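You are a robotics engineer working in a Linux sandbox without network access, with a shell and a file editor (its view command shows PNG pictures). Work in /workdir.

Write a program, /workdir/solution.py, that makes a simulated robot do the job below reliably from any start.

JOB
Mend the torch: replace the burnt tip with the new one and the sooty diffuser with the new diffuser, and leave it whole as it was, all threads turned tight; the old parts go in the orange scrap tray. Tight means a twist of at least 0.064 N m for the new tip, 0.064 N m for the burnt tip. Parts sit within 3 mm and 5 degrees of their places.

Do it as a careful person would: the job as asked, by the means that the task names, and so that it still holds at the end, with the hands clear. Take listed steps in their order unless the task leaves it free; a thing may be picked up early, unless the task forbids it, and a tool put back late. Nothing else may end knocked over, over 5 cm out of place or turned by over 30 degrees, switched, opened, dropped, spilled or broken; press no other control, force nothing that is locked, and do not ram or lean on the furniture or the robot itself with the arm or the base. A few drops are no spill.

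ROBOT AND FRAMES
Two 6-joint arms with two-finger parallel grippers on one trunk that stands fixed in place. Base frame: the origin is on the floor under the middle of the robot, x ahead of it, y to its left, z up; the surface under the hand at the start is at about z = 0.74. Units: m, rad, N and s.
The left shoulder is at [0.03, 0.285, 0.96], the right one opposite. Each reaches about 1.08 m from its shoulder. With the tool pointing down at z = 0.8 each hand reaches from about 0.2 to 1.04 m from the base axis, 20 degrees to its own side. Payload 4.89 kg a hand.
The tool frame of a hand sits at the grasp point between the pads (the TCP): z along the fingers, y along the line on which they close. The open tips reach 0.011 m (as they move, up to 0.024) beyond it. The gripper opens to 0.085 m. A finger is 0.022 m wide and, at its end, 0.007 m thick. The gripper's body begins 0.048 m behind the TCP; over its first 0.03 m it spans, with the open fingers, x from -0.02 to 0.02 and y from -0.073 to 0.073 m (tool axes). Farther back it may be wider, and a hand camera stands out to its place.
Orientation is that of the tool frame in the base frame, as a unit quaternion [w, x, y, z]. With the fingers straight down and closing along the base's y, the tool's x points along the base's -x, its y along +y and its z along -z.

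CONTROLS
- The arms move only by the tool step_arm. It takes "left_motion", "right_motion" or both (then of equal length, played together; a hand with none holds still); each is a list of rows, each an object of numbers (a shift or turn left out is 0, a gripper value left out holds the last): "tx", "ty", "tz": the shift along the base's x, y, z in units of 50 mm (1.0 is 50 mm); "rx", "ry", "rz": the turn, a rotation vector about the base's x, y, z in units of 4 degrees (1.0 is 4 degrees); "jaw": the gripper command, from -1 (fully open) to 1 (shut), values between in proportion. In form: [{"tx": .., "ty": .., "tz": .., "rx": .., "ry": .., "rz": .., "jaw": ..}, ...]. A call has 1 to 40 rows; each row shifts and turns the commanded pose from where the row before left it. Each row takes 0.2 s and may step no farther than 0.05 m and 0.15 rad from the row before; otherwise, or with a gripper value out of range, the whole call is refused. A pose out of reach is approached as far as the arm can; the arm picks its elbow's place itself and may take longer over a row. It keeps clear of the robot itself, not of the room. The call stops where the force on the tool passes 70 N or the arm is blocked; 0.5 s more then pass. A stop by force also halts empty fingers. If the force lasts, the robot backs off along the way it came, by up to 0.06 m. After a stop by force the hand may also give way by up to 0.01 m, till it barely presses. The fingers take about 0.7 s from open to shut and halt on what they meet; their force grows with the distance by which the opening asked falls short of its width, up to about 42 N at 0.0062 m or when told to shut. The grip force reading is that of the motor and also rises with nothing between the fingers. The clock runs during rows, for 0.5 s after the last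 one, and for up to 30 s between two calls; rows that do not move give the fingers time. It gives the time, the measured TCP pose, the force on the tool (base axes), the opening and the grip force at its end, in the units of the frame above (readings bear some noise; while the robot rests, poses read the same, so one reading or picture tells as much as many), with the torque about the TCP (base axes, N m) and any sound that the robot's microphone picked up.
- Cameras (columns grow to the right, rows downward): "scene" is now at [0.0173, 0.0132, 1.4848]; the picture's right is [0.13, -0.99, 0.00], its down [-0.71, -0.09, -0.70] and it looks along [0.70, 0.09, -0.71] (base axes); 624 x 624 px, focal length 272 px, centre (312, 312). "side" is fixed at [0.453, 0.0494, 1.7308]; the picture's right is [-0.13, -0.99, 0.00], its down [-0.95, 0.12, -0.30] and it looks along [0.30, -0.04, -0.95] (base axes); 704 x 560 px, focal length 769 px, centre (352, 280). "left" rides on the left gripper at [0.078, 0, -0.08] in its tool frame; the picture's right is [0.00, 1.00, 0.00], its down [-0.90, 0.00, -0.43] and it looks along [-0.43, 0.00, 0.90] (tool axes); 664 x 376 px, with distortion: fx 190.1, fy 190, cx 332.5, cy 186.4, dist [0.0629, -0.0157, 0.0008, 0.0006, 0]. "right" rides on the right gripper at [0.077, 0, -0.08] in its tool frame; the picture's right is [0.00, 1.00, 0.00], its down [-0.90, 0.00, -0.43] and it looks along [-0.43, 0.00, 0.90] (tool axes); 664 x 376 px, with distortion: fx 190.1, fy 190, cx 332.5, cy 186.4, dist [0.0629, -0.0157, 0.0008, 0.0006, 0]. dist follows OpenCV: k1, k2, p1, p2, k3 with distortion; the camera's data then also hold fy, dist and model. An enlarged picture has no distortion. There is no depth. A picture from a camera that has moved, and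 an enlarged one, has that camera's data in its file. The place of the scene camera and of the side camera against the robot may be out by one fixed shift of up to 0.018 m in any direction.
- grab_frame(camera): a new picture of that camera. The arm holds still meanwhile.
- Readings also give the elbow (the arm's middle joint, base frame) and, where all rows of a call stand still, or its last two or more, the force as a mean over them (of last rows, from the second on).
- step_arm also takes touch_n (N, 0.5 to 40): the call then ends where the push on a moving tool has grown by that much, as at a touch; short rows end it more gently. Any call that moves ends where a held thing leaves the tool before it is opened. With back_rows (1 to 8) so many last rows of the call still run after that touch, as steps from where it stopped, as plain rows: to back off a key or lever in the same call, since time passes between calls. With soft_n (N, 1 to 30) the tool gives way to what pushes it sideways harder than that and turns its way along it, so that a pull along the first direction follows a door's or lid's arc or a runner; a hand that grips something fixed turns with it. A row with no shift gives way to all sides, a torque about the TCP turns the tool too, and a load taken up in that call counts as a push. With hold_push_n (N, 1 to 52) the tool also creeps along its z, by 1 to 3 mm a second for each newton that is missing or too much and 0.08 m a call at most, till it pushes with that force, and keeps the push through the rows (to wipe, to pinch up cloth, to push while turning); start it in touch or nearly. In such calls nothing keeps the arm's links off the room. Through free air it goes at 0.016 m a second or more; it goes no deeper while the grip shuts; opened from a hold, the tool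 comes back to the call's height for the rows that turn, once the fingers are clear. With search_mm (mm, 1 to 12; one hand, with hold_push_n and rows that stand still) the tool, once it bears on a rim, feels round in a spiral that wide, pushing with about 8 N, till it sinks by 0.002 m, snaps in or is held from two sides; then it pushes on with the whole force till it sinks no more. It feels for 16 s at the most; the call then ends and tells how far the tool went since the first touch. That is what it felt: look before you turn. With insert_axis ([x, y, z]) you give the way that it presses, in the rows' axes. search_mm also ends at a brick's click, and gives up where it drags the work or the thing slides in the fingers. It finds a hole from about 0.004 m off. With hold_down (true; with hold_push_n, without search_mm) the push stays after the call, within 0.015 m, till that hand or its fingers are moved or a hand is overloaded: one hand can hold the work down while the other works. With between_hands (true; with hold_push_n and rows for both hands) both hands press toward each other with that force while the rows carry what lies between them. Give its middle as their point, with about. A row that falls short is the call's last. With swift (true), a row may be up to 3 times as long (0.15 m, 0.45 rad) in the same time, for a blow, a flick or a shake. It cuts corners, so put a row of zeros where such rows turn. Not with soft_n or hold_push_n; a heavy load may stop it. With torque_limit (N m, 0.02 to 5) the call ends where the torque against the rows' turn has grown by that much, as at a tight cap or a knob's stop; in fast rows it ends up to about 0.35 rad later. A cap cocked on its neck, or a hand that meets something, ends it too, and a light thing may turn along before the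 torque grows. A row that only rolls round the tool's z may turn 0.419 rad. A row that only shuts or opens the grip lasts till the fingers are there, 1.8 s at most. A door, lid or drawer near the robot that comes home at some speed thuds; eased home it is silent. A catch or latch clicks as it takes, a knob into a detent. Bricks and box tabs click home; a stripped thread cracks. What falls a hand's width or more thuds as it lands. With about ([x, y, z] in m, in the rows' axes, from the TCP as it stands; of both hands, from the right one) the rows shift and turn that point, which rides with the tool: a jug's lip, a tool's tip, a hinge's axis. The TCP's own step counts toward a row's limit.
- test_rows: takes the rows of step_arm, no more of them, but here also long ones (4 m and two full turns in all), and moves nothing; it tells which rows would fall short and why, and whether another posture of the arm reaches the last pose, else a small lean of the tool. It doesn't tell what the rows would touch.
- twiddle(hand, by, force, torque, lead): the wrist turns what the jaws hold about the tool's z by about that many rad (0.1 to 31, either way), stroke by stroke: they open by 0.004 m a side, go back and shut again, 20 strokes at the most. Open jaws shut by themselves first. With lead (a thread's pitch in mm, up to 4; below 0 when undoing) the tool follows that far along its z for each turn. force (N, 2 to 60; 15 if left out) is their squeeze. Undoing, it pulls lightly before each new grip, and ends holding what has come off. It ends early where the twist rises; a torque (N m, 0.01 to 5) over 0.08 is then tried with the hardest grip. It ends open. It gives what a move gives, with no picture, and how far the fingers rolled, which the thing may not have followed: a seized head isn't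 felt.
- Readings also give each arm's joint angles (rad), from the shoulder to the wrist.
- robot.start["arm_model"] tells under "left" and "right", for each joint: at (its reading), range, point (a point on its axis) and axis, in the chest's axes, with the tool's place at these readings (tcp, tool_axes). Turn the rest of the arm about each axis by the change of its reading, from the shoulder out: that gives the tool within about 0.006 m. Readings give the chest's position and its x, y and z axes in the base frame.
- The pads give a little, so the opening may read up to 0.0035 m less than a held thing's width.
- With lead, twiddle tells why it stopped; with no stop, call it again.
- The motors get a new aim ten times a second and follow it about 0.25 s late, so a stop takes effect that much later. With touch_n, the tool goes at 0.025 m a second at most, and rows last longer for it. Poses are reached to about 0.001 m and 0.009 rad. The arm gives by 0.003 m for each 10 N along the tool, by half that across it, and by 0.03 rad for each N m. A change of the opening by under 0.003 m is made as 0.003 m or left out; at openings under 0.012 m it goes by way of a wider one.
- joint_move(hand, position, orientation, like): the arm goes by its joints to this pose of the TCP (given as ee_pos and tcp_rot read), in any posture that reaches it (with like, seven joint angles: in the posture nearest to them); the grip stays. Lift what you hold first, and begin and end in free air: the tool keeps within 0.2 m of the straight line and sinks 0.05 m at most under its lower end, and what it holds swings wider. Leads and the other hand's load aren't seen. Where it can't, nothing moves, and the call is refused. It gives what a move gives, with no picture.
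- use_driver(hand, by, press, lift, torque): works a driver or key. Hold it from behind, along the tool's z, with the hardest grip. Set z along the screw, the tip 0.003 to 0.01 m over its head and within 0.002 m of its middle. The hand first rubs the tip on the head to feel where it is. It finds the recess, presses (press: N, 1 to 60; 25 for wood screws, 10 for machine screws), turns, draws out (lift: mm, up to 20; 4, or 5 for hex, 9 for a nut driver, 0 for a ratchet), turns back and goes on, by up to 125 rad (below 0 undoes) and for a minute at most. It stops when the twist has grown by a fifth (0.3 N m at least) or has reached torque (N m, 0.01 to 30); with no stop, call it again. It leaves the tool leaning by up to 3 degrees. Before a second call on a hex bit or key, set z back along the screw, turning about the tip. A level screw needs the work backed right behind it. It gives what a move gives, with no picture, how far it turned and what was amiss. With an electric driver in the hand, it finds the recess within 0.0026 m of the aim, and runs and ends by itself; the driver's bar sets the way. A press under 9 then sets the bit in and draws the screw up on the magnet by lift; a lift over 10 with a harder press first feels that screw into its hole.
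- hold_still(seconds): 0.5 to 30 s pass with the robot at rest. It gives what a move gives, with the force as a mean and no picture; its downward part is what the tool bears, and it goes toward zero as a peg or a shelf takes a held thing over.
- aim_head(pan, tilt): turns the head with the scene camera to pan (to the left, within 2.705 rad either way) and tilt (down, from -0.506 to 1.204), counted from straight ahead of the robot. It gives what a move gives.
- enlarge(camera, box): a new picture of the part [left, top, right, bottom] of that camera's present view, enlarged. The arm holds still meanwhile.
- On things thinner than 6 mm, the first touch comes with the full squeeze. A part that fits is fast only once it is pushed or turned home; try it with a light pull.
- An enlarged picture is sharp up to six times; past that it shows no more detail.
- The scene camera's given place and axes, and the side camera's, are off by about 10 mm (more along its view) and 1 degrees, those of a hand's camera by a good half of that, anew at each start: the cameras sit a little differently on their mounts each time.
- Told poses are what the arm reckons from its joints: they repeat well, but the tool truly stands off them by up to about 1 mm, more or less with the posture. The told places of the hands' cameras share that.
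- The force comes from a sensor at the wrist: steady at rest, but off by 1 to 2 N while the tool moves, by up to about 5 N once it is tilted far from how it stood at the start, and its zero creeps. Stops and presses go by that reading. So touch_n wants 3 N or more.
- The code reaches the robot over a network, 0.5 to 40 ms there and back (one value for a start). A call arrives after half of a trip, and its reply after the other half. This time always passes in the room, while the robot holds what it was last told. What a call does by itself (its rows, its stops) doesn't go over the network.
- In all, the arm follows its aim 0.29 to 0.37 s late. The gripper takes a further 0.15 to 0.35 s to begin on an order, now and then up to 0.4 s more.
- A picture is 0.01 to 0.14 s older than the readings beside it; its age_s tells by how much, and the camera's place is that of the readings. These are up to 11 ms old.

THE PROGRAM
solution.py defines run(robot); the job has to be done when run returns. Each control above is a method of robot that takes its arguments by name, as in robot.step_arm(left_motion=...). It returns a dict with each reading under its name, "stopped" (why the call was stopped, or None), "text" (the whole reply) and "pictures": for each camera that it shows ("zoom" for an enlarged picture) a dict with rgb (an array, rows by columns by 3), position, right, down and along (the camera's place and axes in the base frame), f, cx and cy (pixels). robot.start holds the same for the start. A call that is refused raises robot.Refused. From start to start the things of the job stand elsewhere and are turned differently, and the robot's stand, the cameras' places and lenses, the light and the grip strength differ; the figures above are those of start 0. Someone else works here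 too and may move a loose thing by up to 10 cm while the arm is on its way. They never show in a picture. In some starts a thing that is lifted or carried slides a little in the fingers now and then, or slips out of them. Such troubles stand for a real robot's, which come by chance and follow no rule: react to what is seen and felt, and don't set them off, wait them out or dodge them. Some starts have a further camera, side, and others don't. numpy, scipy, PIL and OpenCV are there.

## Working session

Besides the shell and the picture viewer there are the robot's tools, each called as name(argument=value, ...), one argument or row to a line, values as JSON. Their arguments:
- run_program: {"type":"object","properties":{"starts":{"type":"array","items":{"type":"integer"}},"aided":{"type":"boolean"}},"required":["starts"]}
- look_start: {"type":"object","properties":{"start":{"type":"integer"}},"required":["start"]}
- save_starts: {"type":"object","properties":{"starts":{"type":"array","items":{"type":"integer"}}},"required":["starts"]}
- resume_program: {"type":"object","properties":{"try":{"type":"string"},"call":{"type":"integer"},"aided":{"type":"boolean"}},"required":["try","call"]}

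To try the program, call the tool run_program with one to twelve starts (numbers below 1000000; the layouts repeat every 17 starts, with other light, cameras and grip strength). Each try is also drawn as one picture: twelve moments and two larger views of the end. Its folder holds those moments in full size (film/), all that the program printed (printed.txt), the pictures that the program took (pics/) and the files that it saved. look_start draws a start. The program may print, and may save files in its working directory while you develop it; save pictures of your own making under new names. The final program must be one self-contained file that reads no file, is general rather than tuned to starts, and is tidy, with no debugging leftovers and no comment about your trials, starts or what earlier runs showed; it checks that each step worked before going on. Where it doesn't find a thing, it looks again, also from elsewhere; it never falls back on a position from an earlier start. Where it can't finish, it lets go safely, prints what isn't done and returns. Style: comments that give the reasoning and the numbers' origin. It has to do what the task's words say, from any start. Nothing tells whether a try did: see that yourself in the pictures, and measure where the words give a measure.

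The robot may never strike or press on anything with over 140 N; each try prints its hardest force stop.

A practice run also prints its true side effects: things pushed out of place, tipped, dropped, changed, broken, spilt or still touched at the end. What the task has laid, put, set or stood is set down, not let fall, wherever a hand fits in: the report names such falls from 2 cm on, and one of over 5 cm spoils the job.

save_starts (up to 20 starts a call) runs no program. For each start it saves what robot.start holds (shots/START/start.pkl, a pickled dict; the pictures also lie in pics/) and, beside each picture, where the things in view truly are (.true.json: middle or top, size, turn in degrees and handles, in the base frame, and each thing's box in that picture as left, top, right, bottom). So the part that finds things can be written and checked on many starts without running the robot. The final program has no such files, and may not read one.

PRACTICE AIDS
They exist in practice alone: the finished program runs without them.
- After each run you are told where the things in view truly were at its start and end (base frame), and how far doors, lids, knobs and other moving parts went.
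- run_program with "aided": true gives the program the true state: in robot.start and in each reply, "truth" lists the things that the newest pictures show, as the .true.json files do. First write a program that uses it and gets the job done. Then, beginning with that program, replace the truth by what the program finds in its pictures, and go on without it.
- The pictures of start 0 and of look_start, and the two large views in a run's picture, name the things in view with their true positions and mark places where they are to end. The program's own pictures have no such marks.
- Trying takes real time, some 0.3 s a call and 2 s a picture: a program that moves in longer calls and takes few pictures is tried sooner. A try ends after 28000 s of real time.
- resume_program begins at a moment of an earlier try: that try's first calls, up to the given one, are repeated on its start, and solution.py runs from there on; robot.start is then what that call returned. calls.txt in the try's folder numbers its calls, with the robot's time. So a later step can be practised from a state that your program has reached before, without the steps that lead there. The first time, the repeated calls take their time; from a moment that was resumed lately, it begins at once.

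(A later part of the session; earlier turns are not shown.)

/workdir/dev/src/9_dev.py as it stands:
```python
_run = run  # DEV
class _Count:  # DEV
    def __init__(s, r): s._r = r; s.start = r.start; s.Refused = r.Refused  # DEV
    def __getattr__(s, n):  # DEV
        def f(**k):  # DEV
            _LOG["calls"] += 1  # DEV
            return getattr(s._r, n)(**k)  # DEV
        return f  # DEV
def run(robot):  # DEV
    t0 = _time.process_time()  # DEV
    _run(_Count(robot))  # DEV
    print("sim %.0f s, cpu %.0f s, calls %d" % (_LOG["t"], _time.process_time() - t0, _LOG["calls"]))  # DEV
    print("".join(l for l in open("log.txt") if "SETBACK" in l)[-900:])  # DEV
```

View /tmp/a.png

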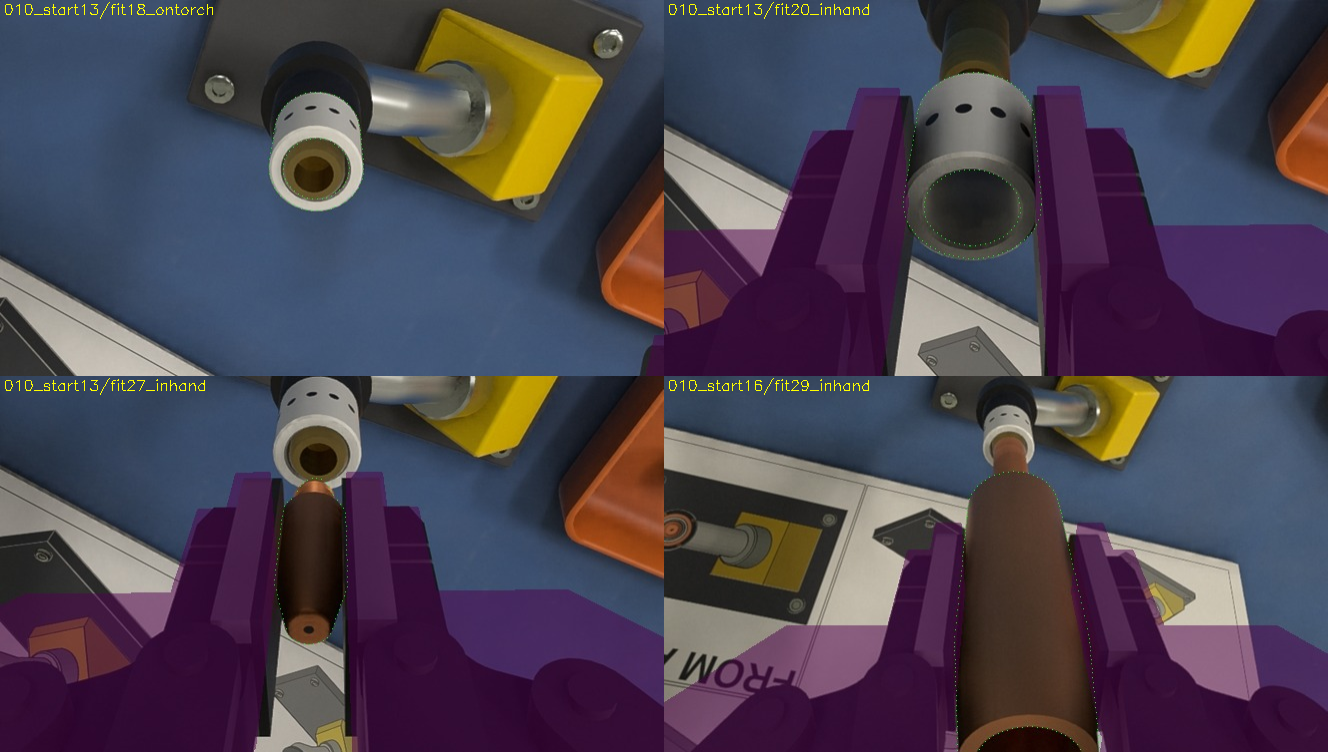

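```bash
cd /workdir/dev; cat build.sh; wc -l src/*; cat src/0_dev.py src/1_shapes.py
```

```text
#!/bin/bash
# build.sh [final | extra.py]
cd /workdir/dev/src
if [ "$1" = final ]; then cat [1-8]_*.py | grep -v '# DEV$' > /workdir/solution.py
else cat 1_*.py 0_dev.py [2-8]_*.py ${1:+../$1} 9_dev.py > /workdir/solution.py; fi
python3 -c "import sys; sys.path.insert(0,'/workdir'); sys.dont_write_bytecode=True; import solution" && wc -l /workdir/solution.py
   30 src/0_dev.py
  221 src/1_shapes.py
  387 src/2_vision.py
  258 src/3_arm.py
  166 src/4_bench.py
  478 src/5_job.py
   13 src/9_dev.py
 1553 total
import builtins as _b, pickle as _pk, time as _time  # DEV
_LOG = {"t": 0, "truth": {}, "n": 0, "calls": 0, "fits": []}  # DEV
def log(*a):  # DEV
    np.set_printoptions(precision=4, suppress=True, linewidth=200)  # DEV
    with open("log.txt", "a") as f: _b.print("[%6.1f #%d]" % (_LOG["t"], _LOG["calls"]), *a, file=f)  # DEV
def trace(arm, reply):  # DEV
    _LOG["t"] = reply.get("time", _LOG["t"])  # DEV
    t = reply.get("truth")  # DEV
    if isinstance(t, dict): t = t.get("things", t)  # DEV
    for x in t or []:  # DEV
        if "centre" in x: _LOG["truth"][x["name"]] = x  # DEV
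    if arm is None: return  # DEV
    extra = [l for l in reply.get("text", "").split("\n") if l and not l.startswith(("left_", "right_", "time", "chest", "head", "right joints allow", "left joints allow"))]  # DEV
    extra = " | ".join(extra).replace("the force on the tool changed by as much as was asked; the commanded pose now lies on the row's line, as far along as the tool got", "TOUCH")  # DEV
    a = getattr(arm, "aim", arm.pose)  # DEV
    log("   .", arm.side[0], arm.pose.p, "yaw %.0f tilt %.1f" % ((bearing(arm.pose.R[:, 1]) - np.pi / 2) / DEG, np.arctan2(-arm.pose.R[2, 0], -arm.pose.R[2, 2]) / DEG), "err", ((arm.pose.p - a.p) * 1e3).round(1), "%.1f" % (length(turn_between(a.R, arm.pose.R)) / DEG), "w %.1f" % (arm.width * 1e3), "F", arm.force.round(1), "Tz", arm.twist, "q7 %.2f" % reply[arm.side + "_joint angles"][6], extra[:300])  # DEV
def overlay(view, shape, pose, like=False):  # DEV
    im = np.ascontiguousarray(view.picture["rgb"][:, :, ::-1])  # DEV
    if like: im = cv2.cvtColor(np.uint8(view.likeness(shape) * 255), cv2.COLOR_GRAY2BGR)  # DEV
    im[view.usable == 0] = im[view.usable == 0] // 2 + np.uint8([40, 0, 40])  # DEV
    for s in outline(view, shape, pose)[1]:  # DEV
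        x, y = np.int32(s.round())  # DEV
        if 0 <= x < im.shape[1] and 0 <= y < im.shape[0]: im[y, x] = (0, 255, 0)  # DEV
    return im  # DEV
def shown(tag, fit):  # DEV
    _LOG["n"] += 1  # DEV
    t = _LOG["truth"].get({"nozzle": "torch nozzle", "tray": "orange scrap tray"}.get(fit.shape.name, fit.shape.name))  # DEV
    log("FIT", _LOG["n"], tag, fit.shape.name, fit.pose.p, "axis", fit.pose.axis.round(3), "score %.2f sharp %.2f" % (fit.score, fit.sharp), "moved", (fit.values[:3] * 1e3).round(1), (fit.values[3:6] / DEG).round(1), *(["vs truth", ((fit.pose.p - t["centre"]) * 1e3).round(1)] if t else []))  # DEV
    cv2.imwrite("fit%02d_%s.jpg" % (_LOG["n"], tag), np.hstack([overlay(v, fit.shape, fit.pose) for v in fit.views]), [1, 92])  # DEV
    return fit  # DEV
"""Mend a welding torch: new diffuser, new tip, old parts into the scrap tray.

The order is the leaflet's, first backwards and then forwards: pull the nozzle off,
unscrew the tip, lift the diffuser off its post; slip the new diffuser on, screw the
new tip in, press the nozzle on till it clicks.

Only the sizes and colours of the things are known beforehand.  Where they are is
found by laying their outlines over the pictures of a hand's camera, and every step
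is checked in a new picture, so that a part that was moved or has slipped out of the
fingers is simply sought and taken up again, however it lies.
"""
import itertools

import cv2
import numpy as np
from scipy.spatial.transform import Rotation

MM = 0.001
DEG = np.pi / 180
UP = np.array([0.0, 0.0, 1.0])
TABLE_ROUGHLY = 0.74        # from the robot's data; a touch on the nozzle refines it


class Setback(Exception):
    """A step did not work; it may after a new look."""


# ------------------------------------------------------------------------ geometry

def length(v):
    return np.linalg.norm(v, axis=-1)


def unit(v):
    return np.asarray(v) / np.maximum(length(v), 1e-12)[..., None]


def turn(rotation_vector):
    return Rotation.from_rotvec(rotation_vector).as_matrix()


def turn_between(before, after):
    return Rotation.from_matrix(after @ before.T).as_rotvec()


def level(angle):
    """The horizontal direction at this angle from the base's x."""
    return np.array([np.cos(angle), np.sin(angle), 0.0])


def bearing(v):
    return np.arctan2(v[1], v[0])


def wrap(angle):
    return (angle + np.pi) % (2 * np.pi) - np.pi


def ramp(x, zero, one):
    """A soft threshold: 0 at `zero`, 1 at `one`."""
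    return np.clip((x - zero) / (one - zero), 0, 1)


def at_height(point, z):
    return np.array([point[0], point[1], z])


def axes_along(z):
    """Axes with the given z and a horizontal y."""
    y = level(bearing(z) + np.pi / 2)
    return np.column_stack([np.cross(y, z), y, z])


def tool_axes(yaw, tilt=0.0):
    """The fingers close horizontally and the camera looks toward `yaw`.  A positive
    tilt swings the fingertips that way too, which brings the camera lower."""
    return turn(yaw * UP) @ turn([0, np.pi - tilt, 0])


class Pose:
    """A frame: origin p and axes R.  `pose @ x` maps points or a pose out of it."""

    def __init__(self, p, R=np.eye(3)):
        self.p, self.R = np.array(p, float), R
        self.axis = R[:, 2]

    def __matmul__(self, other):
        if isinstance(other, Pose):
            return Pose(self @ other.p, self.R @ other.R)
        return self.p + np.asarray(other) @ self.R.T

    def inverse(self):
        return Pose(-self.p @ self.R, self.R.T)

    def shifted(self, by):
        return Pose(self.p + by, self.R)


def circle(z, radius, count=72):
    angles = np.linspace(0, 2 * np.pi, count, endpoint=False)
    return np.column_stack([radius * np.cos(angles), radius * np.sin(angles), np.full(count, z)])


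class Solid:
    """A box, or a cylinder about its own z, that the hands have to keep clear of."""

    def __init__(self, pose, half, is_round=False):
        self.pose, self.half, self.is_round = pose, np.array(half, float), is_round

    def placed(self, pose):
        return Solid(pose @ self.pose, self.half, self.is_round)

    def distance(self, points):
        """From the points to the surface; negative inside."""
        q = np.abs((points - self.pose.p) @ self.pose.R)
        if self.is_round:
            q = np.column_stack([length(q[:, :2]), q[:, 2]]) - self.half[1:]
        else:
            q = q - self.half
        return length(np.maximum(q, 0)) + np.minimum(q.max(axis=1), 0)

    def corners(self):
        if self.is_round:
            radius, end = self.half[1:]
            return self.pose @ np.vstack([circle(-end, radius, 16), circle(end, radius, 16)])
        return self.pose @ (np.array(list(itertools.product((-1, 1), repeat=3))) * self.half)


def box(low, high):
    """The box between two corners given in mm."""
    low, high = np.array(low) * MM, np.array(high) * MM
    return Solid(Pose((low + high) / 2), (high - low) / 2)


def rod(start, end, radius):
    """The cylinder between two points given in mm."""
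    start, end, radius = np.array(start) * MM, np.array(end) * MM, radius * MM
    return Solid(Pose((start + end) / 2, axes_along(unit(end - start))),
                 (radius, radius, length(end - start) / 2), is_round=True)


# -------------------------------------------------------------------------- things
# All sizes are in mm and were measured in enlarged pictures from several sides.

class Shape:
    """A thing: its colour (a method of View), the solids that it fills, convex pieces
    (sets of points) whose union gives its outline, and the mouths of its bore."""

    def __init__(self, name, colour, solids, pieces=None, mouths=()):
        self.name, self.colour, self.solids, self.mouths = name, colour, solids, mouths
        self.pieces = pieces or [solid.corners() for solid in solids]


class Part(Shape):
    """A turned part of the torch.  Its frame sits in its middle, with z from foot to top.

    profiles: (height over the foot, radius) along each convex piece
    bore:     radii of the bore at the foot and at the top
    seat:     height of the foot over the table when the part is in its place
    entry:    height of the foot at which it is just free of the rest of the torch
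    bare:     how much of a standing part stays below the fingertips
    waist:    where a lying part is gripped, so that the fingers clear the table
              when it is stood up
    """

    def __init__(self, name, colour, profiles, bore, seat, entry, bare, waist):
        rings = np.vstack(profiles) * MM
        self.length, self.radius = rings.max(axis=0)
        self.seat, self.entry, self.bare, self.waist = np.array([seat, entry, bare, waist]) * MM
        end = self.length / 2
        super().__init__(
            name, colour, [Solid(Pose((0, 0, 0)), (self.radius, self.radius, end), is_round=True)],
            [np.vstack([circle(z * MM - end, r * MM) for z, r in piece]) for piece in profiles],
            [circle(z, r * MM) for z, r in zip((-end, end), bore)])
        self.foot = -end * UP
        self.reversible = len(set(bore)) == 1       # both ends are alike
        self.skin = np.vstack([circle(z - end, np.interp(z, *rings.T), 12)
                               for z in np.linspace(0, self.length, 9)])


# The tip: a threaded stub of 9 mm, then the body and its cone.
TIP_SIZES = dict(profiles=[[(0, 3.2), (2, 3.8), (9, 3.8)], [(9, 6), (27, 6), (37, 3.45)]],
                 bore=(), seat=116, entry=125, bare=11, waist=20)
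DIFFUSER_SIZES = dict(profiles=[[(0, 9.3), (0.6, 9.8), (21.4, 9.8), (22, 9.3)]],
                      bore=(6.8, 6.8), seat=101, entry=125, bare=6, waist=17)
NOZZLE = Part("nozzle", "copper", profiles=[[(0, 13.7), (49, 13.7), (72, 11.25)]],
              bore=(11.2, 8.5), seat=85, entry=153, bare=22, waist=32)
BURNT_TIP = Part("burnt tip", "black", **TIP_SIZES)
NEW_TIP = Part("new tip", "copper", **TIP_SIZES)
SOOTY_DIFFUSER = Part("sooty diffuser", "sooty", **DIFFUSER_SIZES)
NEW_DIFFUSER = Part("new diffuser", "white", **DIFFUSER_SIZES)

# The torch's frame lies on the table under the nozzle, with x toward the yellow bracket.
PLATE_TOP = 10 * MM
PLATE = Shape("plate", "foreign", [box((-34, -40, 0), (100, 40, 10))])
BRACKET_MIDDLE = np.array([69, 0, 32]) * MM
TORCH = Shape("torch", "yellow", [
    box((35, -22, 10), (92, 22, 28)), box((50, -22, 28), (90, 22, 54)),     # bracket
    rod((52, 0, 34), (40, 0, 46), 16), rod((45, 0, 40), (0, 0, 70), 10),    # neck
    rod((0, 0, 70), (0, 0, 85), 13.7), rod((0, 0, 85), (0, 0, 101), 10.7),  # insulator
    rod((0, 0, 101), (0, 0, 125), 6.5)])                                    # brass post

# A drilled block that is bolted to the table by two ears.
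BLOCK = Shape("block", "black", [box((-40, -14, 0), (40, 14, 16)), box((-62, -12, 0), (62, 12, 4))])

TRAY_FLOOR = 4 * MM
TRAY_INSIDE = box((-64, -44, 0), (64, 44, 30))
TRAY = Shape("tray", "orange",
             [box((-70, -50, 0), (70, -42, 30)), box((-70, 42, 0), (70, 50, 30)),
              box((-70, -50, 0), (-62, 50, 30)), box((62, -50, 0), (70, 50, 30))],
             [np.vstack([circle(z * MM, radius * MM, 24) + (x * MM, y * MM, 0)
                         for z, radius in ((0, 6), (30, 11)) for x in (-59, 59) for y in (-39, 39)])])

# The leaflet is a tent card whose A3 face leans back by 30 degrees.  Its frame lies in
# the middle of its lower edge, with x toward the back.
LEAFLET_WIDTH = 420 * MM
LEAFLET = Shape("leaflet", "white", [
    box((0, -211, 0), (6, 211, 304)).placed(Pose((0, 0, 0), turn([0, 30 * DEG, 0]))),
    box((80, -211, 0), (195, 211, 130)), box((150, -211, 130), (175, 211, 260))])
```

```bash
cd /workdir/dev; cat src/2_vision.py
```

```text
# -------------------------------------------------------------------------- vision

class Camera:
    """What is learnt about one camera during the job."""

    def __init__(self):
        self.mount = np.zeros(6)    # shift and turn from its told place, in its own axes
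        self.calibrated = False
        self.table_colour = None


class View:
    """An enlarged, hence undistorted, picture.

    Colours are logarithms of ratios to the blue table top, which cancels the light and
    the camera's cast: `red` is red over green, `warm` red over blue, `light` green.
    Any grey has red 0.25 and warm 0.55; each threshold lies midway between the colour
    sought and its nearest neighbour on the bench.
    """

    def __init__(self, picture, camera):
        self.camera = camera
        self.picture = picture  # DEV
        axes = np.column_stack([picture[k] for k in ("right", "down", "along")])
        self.told = Pose(picture["position"], Rotation.from_matrix(axes).as_matrix())
        self.focal = picture["f"]
        self.centre = np.array([picture["cx"], picture["cy"]]) - 0.5
        smooth = cv2.GaussianBlur(picture["rgb"].astype(np.float32), (0, 0), 0.8) + 4
        self.tone = np.sqrt(smooth)         # evens out the grain between dark and bright
        r, g, b = cv2.split(np.log(smooth))
        colours = np.dstack([r - g, r - b, g])
        blue = (b - r > 0.3) & (b - g > 0.17)
        if blue.mean() > 0.15:
            camera.table_colour = np.median(colours[blue], axis=0)
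        if camera.table_colour is None:
            raise Setback("the table is not in view")
        self.red, self.warm, self.light = cv2.split(colours - camera.table_colour)
        self.usable = np.ones(g.shape, np.uint8)

    def table(self):
        return ramp(self.warm, 0.35, 0.2) * ramp(self.light, -0.9, -0.7)

    def foreign(self):
        return 1 - self.table()

    def copper(self):               # red 0.6 to 0.85; yellow and brass have 0.4
        return ramp(self.red, 0.35, 0.49) * (1 - self.yellow())

    def orange(self):               # red 0.9 and more
        return ramp(self.red, 0.55, 0.75)

    def yellow(self):               # green over blue 1.8; copper has 1.0 at most
        return ramp(self.warm - self.red, 1.0, 1.3) * ramp(self.red, 0.7, 0.6)

    def white(self):
        return ramp(self.warm, 0.25, 0.4) * ramp(self.warm, 1.1, 0.9) * ramp(self.light, -0.05, 0.25)

    def black(self):                # a shadow on the table is dark too, but stays blue
        return ramp(self.light, -0.4, -0.7) * ramp(self.warm, 0.1, 0.25)

    def sooty(self):                # brownish; in the tray's glow it has half the tray's red
        return (ramp(self.red, 0.24, 0.33) * ramp(self.light, -1.0, -0.8)
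                * ramp(self.red + self.light, 0.7, 0.5))

    def likeness(self, shape):
        """How well each pixel has the shape's colour, from 0 to 1."""
        return getattr(self, shape.colour)() * self.usable

    def pose(self, mount=None):
        mount = self.camera.mount if mount is None else mount
        return self.told @ Pose(mount[:3], turn(mount[3:]))

    def project(self, points, mount=None):
        q = self.pose(mount).inverse() @ points
        return self.centre + self.focal * q[..., :2] / np.maximum(q[..., 2:], 5 * MM)

    def on_plane(self, pixels, z):
        """Where the rays through the pixels reach the height z."""
        eye = self.pose()
        flat = (np.asarray(pixels, float) - self.centre) / self.focal
        rays = flat @ eye.R[:, :2].T + eye.axis
        return eye.p + rays * (z - eye.p[2]) / np.minimum(rays[..., 2:], -1e-3)

    def scale(self, point):
        """Pixels per metre at that point."""
        eye = self.pose()
        return self.focal / max((point - eye.p) @ eye.axis, 5 * MM)

    def sample(self, image, pixels):
        """The image's values at a list or a grid of pixels."""
        grid = np.float32(pixels).reshape(len(pixels), -1, 2)
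        values = cv2.remap(image, grid, None, cv2.INTER_LINEAR, borderMode=cv2.BORDER_REPLICATE)
        return values.reshape(pixels.shape[:-1] + image.shape[2:])

    def silhouette(self, pieces):
        mask = np.zeros_like(self.usable)
        for piece in pieces:
            cv2.fillConvexPoly(mask, cv2.convexHull(np.int32(self.project(piece).round())), 1)
        return mask

    def ignore(self, pieces, margin):
        """Leave out what these convex pieces cover, and `margin` pixels around."""
        self.usable &= 1 - cv2.dilate(self.silhouette(pieces), disc(margin))


def zoom_for(part):
    """The enlargement that shows a part with some 30 mm around it from 0.17 m."""
    return 0.34 / (part.length + 55 * MM)


def disc(radius):
    return cv2.getStructuringElement(cv2.MORPH_ELLIPSE, (2 * int(radius) + 1,) * 2)


def blobs(likeness, smallest):
    """The patches of a likeness as masks, the largest first."""
    mask = cv2.morphologyEx(np.uint8(likeness > 0.5), cv2.MORPH_CLOSE, disc(1))
    _, labels, stats, _ = cv2.connectedComponentsWithStats(mask)
    areas = stats[1:, cv2.CC_STAT_AREA]
    return (np.uint8(labels == i + 1) for i in np.argsort(-areas) if areas[i] >= smallest)


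def pixels_of(mask):
    return np.argwhere(mask)[:, ::-1]


def around(mask, width):
    return cv2.dilate(mask, disc(width)) > mask


def open_mouths(view, shape, pose):
    """The mouths of the bore that the camera looks into."""
    toward_eye = unit(pose.inverse() @ view.pose().p)
    return [mouth for mouth in shape.mouths if toward_eye[2] * np.sign(mouth[0, 2]) > 0.3]


def match(view, likeness, shape, pose, reach):
    """Slide the shape's silhouette up to `reach` pixels.  Gives the best score and its
    shift; the score is 1 if the colour fills the silhouette and ends at its border."""
    pixels = [view.project(pose @ piece) for piece in shape.pieces]
    rim = int(np.clip(2 * MM * view.scale(pose.p), 2, 10))
    corner = np.int32(np.vstack(pixels).min(axis=0)) - rim - 1
    size = np.int32(np.vstack(pixels).max(axis=0)) + rim + 2 - corner
    if size.max() > 2 * max(likeness.shape):
        return 0.0, np.zeros(2)
    inside = np.zeros(size[::-1], np.uint8)
    for piece in pixels:
        cv2.fillConvexPoly(inside, cv2.convexHull(np.int32((piece - corner).round())), 1)
    outside = around(inside, rim)
    for mouth in open_mouths(view, shape, pose):
        cv2.fillConvexPoly(inside, np.int32((view.project(pose @ mouth) - corner).round()), 0)
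    template = np.float32(inside / max(inside.sum(), 1) - 0.8 * outside / outside.sum())
    window = cv2.warpAffine(np.float32(likeness), np.column_stack([np.eye(2), reach - corner]),
                            tuple(size + 2 * reach), flags=cv2.INTER_NEAREST)
    _, score, _, best = cv2.minMaxLoc(cv2.matchTemplate(window, template, cv2.TM_CCORR))
    return score, np.array(best) - reach


def outline(view, shape, pose):
    """Points along the edges that the view shows: in the shape's frame, as pixels, their
    normals in the picture (away from the material), and whether they border the bore."""
    loops = [(piece, False) for piece in shape.pieces]
    loops += [(mouth, True) for mouth in open_mouths(view, shape, pose)]
    hulls = [cv2.convexHull(np.float32(view.project(pose @ piece))) for piece in shape.pieces]
    found = []
    for number, (points, is_mouth) in enumerate(loops):
        pixels = view.project(pose @ points)
        order = cv2.convexHull(np.float32(pixels), returnPoints=False)[:, 0]
        order = np.append(order, order[0])
        sides = np.diff(pixels[order], axis=0)
        run = np.append(0, np.cumsum(length(sides)))
        stops = np.arange(0, run[-1], min(5, run[-1] / 24) + 1e-6)
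        points = np.column_stack([np.interp(stops, run, c) for c in points[order].T])
        spots = view.project(pose @ points)
        normals = unit(sides[np.searchsorted(run, stops, "right") - 1])[:, ::-1] * (1, -1)
        outward = np.sign(np.sum((spots - pixels.mean(axis=0)) * normals, axis=1))
        normals *= outward[:, None] * (-1 if is_mouth else 1)
        others = [] if is_mouth else hulls[:number] + hulls[number + 1:]
        seen = np.array([all(cv2.pointPolygonTest(hull, tuple(spot), True) < -2 for hull in others)
                         for spot in spots], bool)
        found.append((points[seen], spots[seen], normals[seen], np.full(seen.sum(), is_mouth)))
    return [np.concatenate(column) for column in zip(*found)]


def nearest_edges(view, likeness, spots, normals, is_mouth, reach):
    """How far along each normal the picture's edge lies, and how clear it is (0 to 1).
    An outer edge has the thing's colour on its inner side; a bore is darker than its rim."""
    steps = np.arange(-reach - 3, reach + 3.1, 0.5)
    lines = spots[:, None] + steps[None, :, None] * normals[:, None]
    tone, like = view.sample(view.tone, lines), view.sample(np.float32(likeness), lines)
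    steps = steps[6:-6]
    change = tone[:, 8:-4] - tone[:, 4:-8]                  # across 2 pixels
    strength = length(change)
    outer = np.sqrt(strength) * (0.1 + like[:, :-12]) * (1.2 - like[:, 12:])
    inner = np.sqrt(np.maximum(-change.sum(axis=2), 0))
    merit = np.where(is_mouth[:, None], inner, outer) * np.exp(-0.5 * (steps / reach) ** 2)
    before, here, after = strength[:, :-2], strength[:, 1:-1], strength[:, 2:]
    merit = merit[:, 1:-1] * ((here > before) & (here >= after))
    best = np.arange(len(spots)), merit.argmax(axis=1)
    peak = 0.25 * (before - after)[best] / np.minimum((before - 2 * here + after)[best], -1e-6)
    in_picture = ((spots > 4) & (spots < np.array(likeness.shape[::-1]) - 5)).all(axis=1)
    clear = ramp(here[best], 0.25, 0.8) * (merit[best] > 0) * in_picture    # grain gives about 0.25
    return steps[1:-1][best[1]] + np.clip(peak, -0.25, 0.25), clear


class Fit:
    """The pose at which a shape's outline lies on the edges in all the views.

    The pose may leave `guess` by about `shift` and `lean` (each one number, or one per
    axis of the guess).  With `calibrate`, the camera's mount is fitted along with it.
    `reach` is how far off, in metres, the guess may look in a picture.  `score` is the
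    worst match among the views, `sharp` the share of the outline that has its edge.
    """

    MOUNT_DOUBT = np.repeat([6 * MM, 0.6 * DEG], 3)     # from the robot's data
    EDGE_REACH = (24, 20, 16, 12, 9, 6, 4, 3, 3)        # pixels, round by round
    WORTH = 12      # a view's edges share their errors: they count as this many readings

    def __init__(self, views, shape, guess, shift, lean=0.0, reach=10 * MM, calibrate=False):
        self.views, self.shape, self.guess = views, shape, guess
        self.likenesses = [view.likeness(shape) for view in views]
        self.camera = views[0].camera
        self.doubt = np.concatenate([np.broadcast_to(shift, 3), np.broadcast_to(lean, 3),
                                     self.MOUNT_DOUBT * calibrate])
        self.values = np.append(np.zeros(6), self.camera.mount)
        self.pose = guess
        for coarse_reach in (reach, reach / 2) if reach else ():
            self.improve(self.coarse_targets(coarse_reach), tolerance=100)
        for edge_reach in np.minimum(self.EDGE_REACH, 4 + int(3 * MM * views[0].scale(self.pose.p))):
            targets = self.edge_targets(edge_reach)
            self.improve(targets, tolerance=edge_reach / 3)
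        self.sharp = np.mean([self.agreement(view, *target) for view, target in zip(views, targets)])
        self.score = min(match(view, likeness, shape, self.pose, 1)[0]
                         for view, likeness in zip(views, self.likenesses))

    def pose_for(self, values):
        return self.guess @ Pose(values[:3], turn(values[3:6]))

    def coarse_targets(self, reach):
        targets = []
        for view, likeness in zip(self.views, self.likenesses):
            points, spots, normals, is_mouth = outline(view, self.shape, self.pose)
            pixels = int(min(reach * view.scale(self.pose.p), 330)) + 1
            _, shift = match(view, likeness, self.shape, self.pose, pixels)
            targets.append((points, spots + shift, normals, ~is_mouth))
        return targets

    def edge_targets(self, reach):
        targets = []
        for view, likeness in zip(self.views, self.likenesses):
            points, spots, normals, is_mouth = outline(view, self.shape, self.pose)
            offsets, clear = nearest_edges(view, likeness, spots, normals, is_mouth, reach)
            targets.append((points, spots + offsets[:, None] * normals, normals, clear))
        return targets

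    def improve(self, targets, tolerance):
        """Gauss-Newton steps in which edges beyond `tolerance` pixels count little."""
        def misses(values):
            pose = self.pose_for(values)
            return np.concatenate([
                np.sum((view.project(pose @ points, values[6:]) - goals) * normals, axis=1)
                for view, (points, goals, normals, _) in zip(self.views, targets)])

        free = np.flatnonzero(self.doubt)
        nudges = np.diag(self.doubt)[free]
        shares = np.concatenate([clear * self.WORTH / len(clear) for *_, clear in targets])
        noise = np.clip(tolerance, 1, 6)
        for _ in range(3):
            miss = misses(self.values)
            weights = shares / (1 + (miss / tolerance) ** 2) / noise ** 2
            slopes = np.array([(misses(self.values + 0.01 * nudge) - miss) / 0.01 for nudge in nudges])
            step = np.linalg.solve(slopes * weights @ slopes.T + np.eye(len(free)),
                                   slopes @ (weights * miss) + self.values[free] / self.doubt[free])
            self.values = self.values - np.clip(step, -3, 3) @ nudges
        self.pose = self.pose_for(self.values)
        self.camera.mount = self.values[6:]

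    def agreement(self, view, points, goals, normals, clear):
        miss = np.sum((view.project(self.pose @ points) - goals) * normals, axis=1)
        return np.mean(clear * np.exp(-(miss / (1 + 0.2 * MM * view.scale(self.pose.p))) ** 2))

    def merit(self):
        return self.score + 2 * self.sharp

    def is_good(self):
        """A true fit has edges nearly all round, even where a shadow spoils the colour."""
        return self.score > 0.15 and self.merit() > 1.6


def fit_sliding(view, part, guess, slides, sideways):
    """The fit of a part that may have gone along its axis by one of the `slides`, and
    `sideways` along its y.  One picture tells a lean poorly, so a fit that leans or
    leaves the axis is taken only if it is clearly the better one."""
    def best(shift, leans, doubt):
        return max((Fit([view], part, guess @ Pose(slide * MM * UP, turn([0, lean * DEG, 0])),
                        (shift, max(shift, sideways), 4 * MM), (doubt, doubt, 0), reach=0)
                    for slide in slides for lean in leans), key=Fit.merit)

    straight, askew = best(0.2 * MM, [0], 0.3 * DEG), best(2 * MM, [-12, 0, 12], 8 * DEG)
    log("   straight %.2f %.2f askew %.2f %.2f" % (straight.score, straight.sharp, askew.score, askew.sharp), (guess.inverse() @ askew.pose).p * 1e3, (guess.inverse() @ askew.pose).axis)  # DEV
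    return askew if askew.merit() > straight.merit() + 0.3 else straight


def find_bracket(view, table_z):
    """The middle of the torch's yellow bracket, or None.  The leaflet shows yellow ones
    too, but only the real one has the table around it."""
    best, most = None, 0.15
    table = view.table()
    for blob in blobs(view.yellow(), 30):
        middle = view.on_plane(pixels_of(blob).mean(axis=0), table_z + BRACKET_MIDDLE[2])
        scale = view.scale(middle)
        if 25 * MM < np.sqrt(blob.sum()) / scale < 75 * MM:         # it looks about 48 mm square
            share = table[around(blob, 35 * MM * scale)].mean()
            if share > most:
                best, most = middle, share
    return best


def find_torch(views, table_z):
    """The torch's frame to about a centimetre, by the last of the views, or None.  It is
    turned about the bracket till the nozzle covers copper in all of them."""
    brackets = [find_bracket(view, table_z) for view in views]
    if any(bracket is None for bracket in brackets):
        return None
    coppers = [view.copper() for view in views]

    def frame(bracket, yaw):
        return Pose(bracket, turn(yaw * UP)) @ Pose(-BRACKET_MIDDLE)

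    def score(yaw):
        return np.mean([match(view, copper, NOZZLE, seated(frame(bracket, yaw), NOZZLE),
                              int(6 * MM * view.scale(bracket)))[0]
                        for view, copper, bracket in zip(views, coppers, brackets)])

    yaw = max(np.arange(0, 360, 5) * DEG, key=score)
    return frame(brackets[-1], yaw) if score(yaw) > 0.25 else None


def seated(torch, part, raised=0.0):
    """The pose of a part in its place on the torch, or so much above it."""
    return torch @ Pose((part.seat + raised) * UP - part.foot)


def find_leaflet(view, table_z):
    """The leaflet's frame, or None.  Its lower edge is the straight border that has white
    on its far side and the table on its near side, and is as long as the card is wide."""
    eye = view.pose().p
    border = view.on_plane(pixels_of(around(np.uint8(view.table() > 0.5), 1)), table_z)
    border = border[::len(border) // 3000 + 1]
    away = 8 * MM * unit((border - eye) * (1, 1, 0))
    points = border[(view.sample(view.white(), view.project(border + away)) > 0.5)
                    & (view.sample(view.table(), view.project(border - away)) > 0.5)]
    best, least = None, 60 * MM
    while len(points) > 40:
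        ends = points[np.linspace(0, len(points) - 1, 25).astype(int)]
        on_line = max((length(np.cross(points - a, unit(b - a))) < 4 * MM
                       for a, b in itertools.combinations(ends, 2)), key=np.sum)
        line, points = points[on_line], points[~on_line]
        along = np.linalg.svd(line - line.mean(axis=0), full_matrices=False)[2][0]
        run = np.sort((line - line.mean(axis=0)) @ along)
        # The torch or the hand may hide a stretch, but a wider gap is the end of the card.
        run = max(np.split(run, np.flatnonzero(np.diff(run) > 0.12) + 1), key=len)
        middle = line.mean(axis=0) + along * (run[0] + run[-1]) / 2
        back = np.cross(along, UP)
        misfit = abs(run[-1] - run[0] - LEAFLET_WIDTH)
        if misfit < least and len(run) > 40:
            best, least = Pose(middle, turn(bearing(back * (back @ (middle - eye))) * UP)), misfit
    return best


def find_oblong(view, shape, table_z):
    """The pose of the tray or the block: a patch of its colour and size amid the table."""
    size = np.ptp(np.vstack(shape.pieces), axis=0)
    table = view.table()
    for blob in itertools.islice(blobs(view.likeness(shape), 100), 12):
        points = view.on_plane(pixels_of(blob), table_z + size[2] / 2)[:, :2]
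        middle, sides, angle = cv2.minAreaRect(np.float32(points))
        if (0.6 < max(sides) / size[0] < 1.5 and 0.6 < min(sides) / size[1] < 2
                and table[around(blob, 8)].mean() > 0.4):
            yaw = (angle + 90 * (sides[1] > sides[0])) * DEG
            fit = Fit([view], shape, Pose(at_height(middle, table_z), turn(yaw * UP)),
                      shift=(20 * MM, 20 * MM, 0), lean=(0, 0, 15 * DEG))
            if fit.is_good():
                return fit.pose
    return None
```

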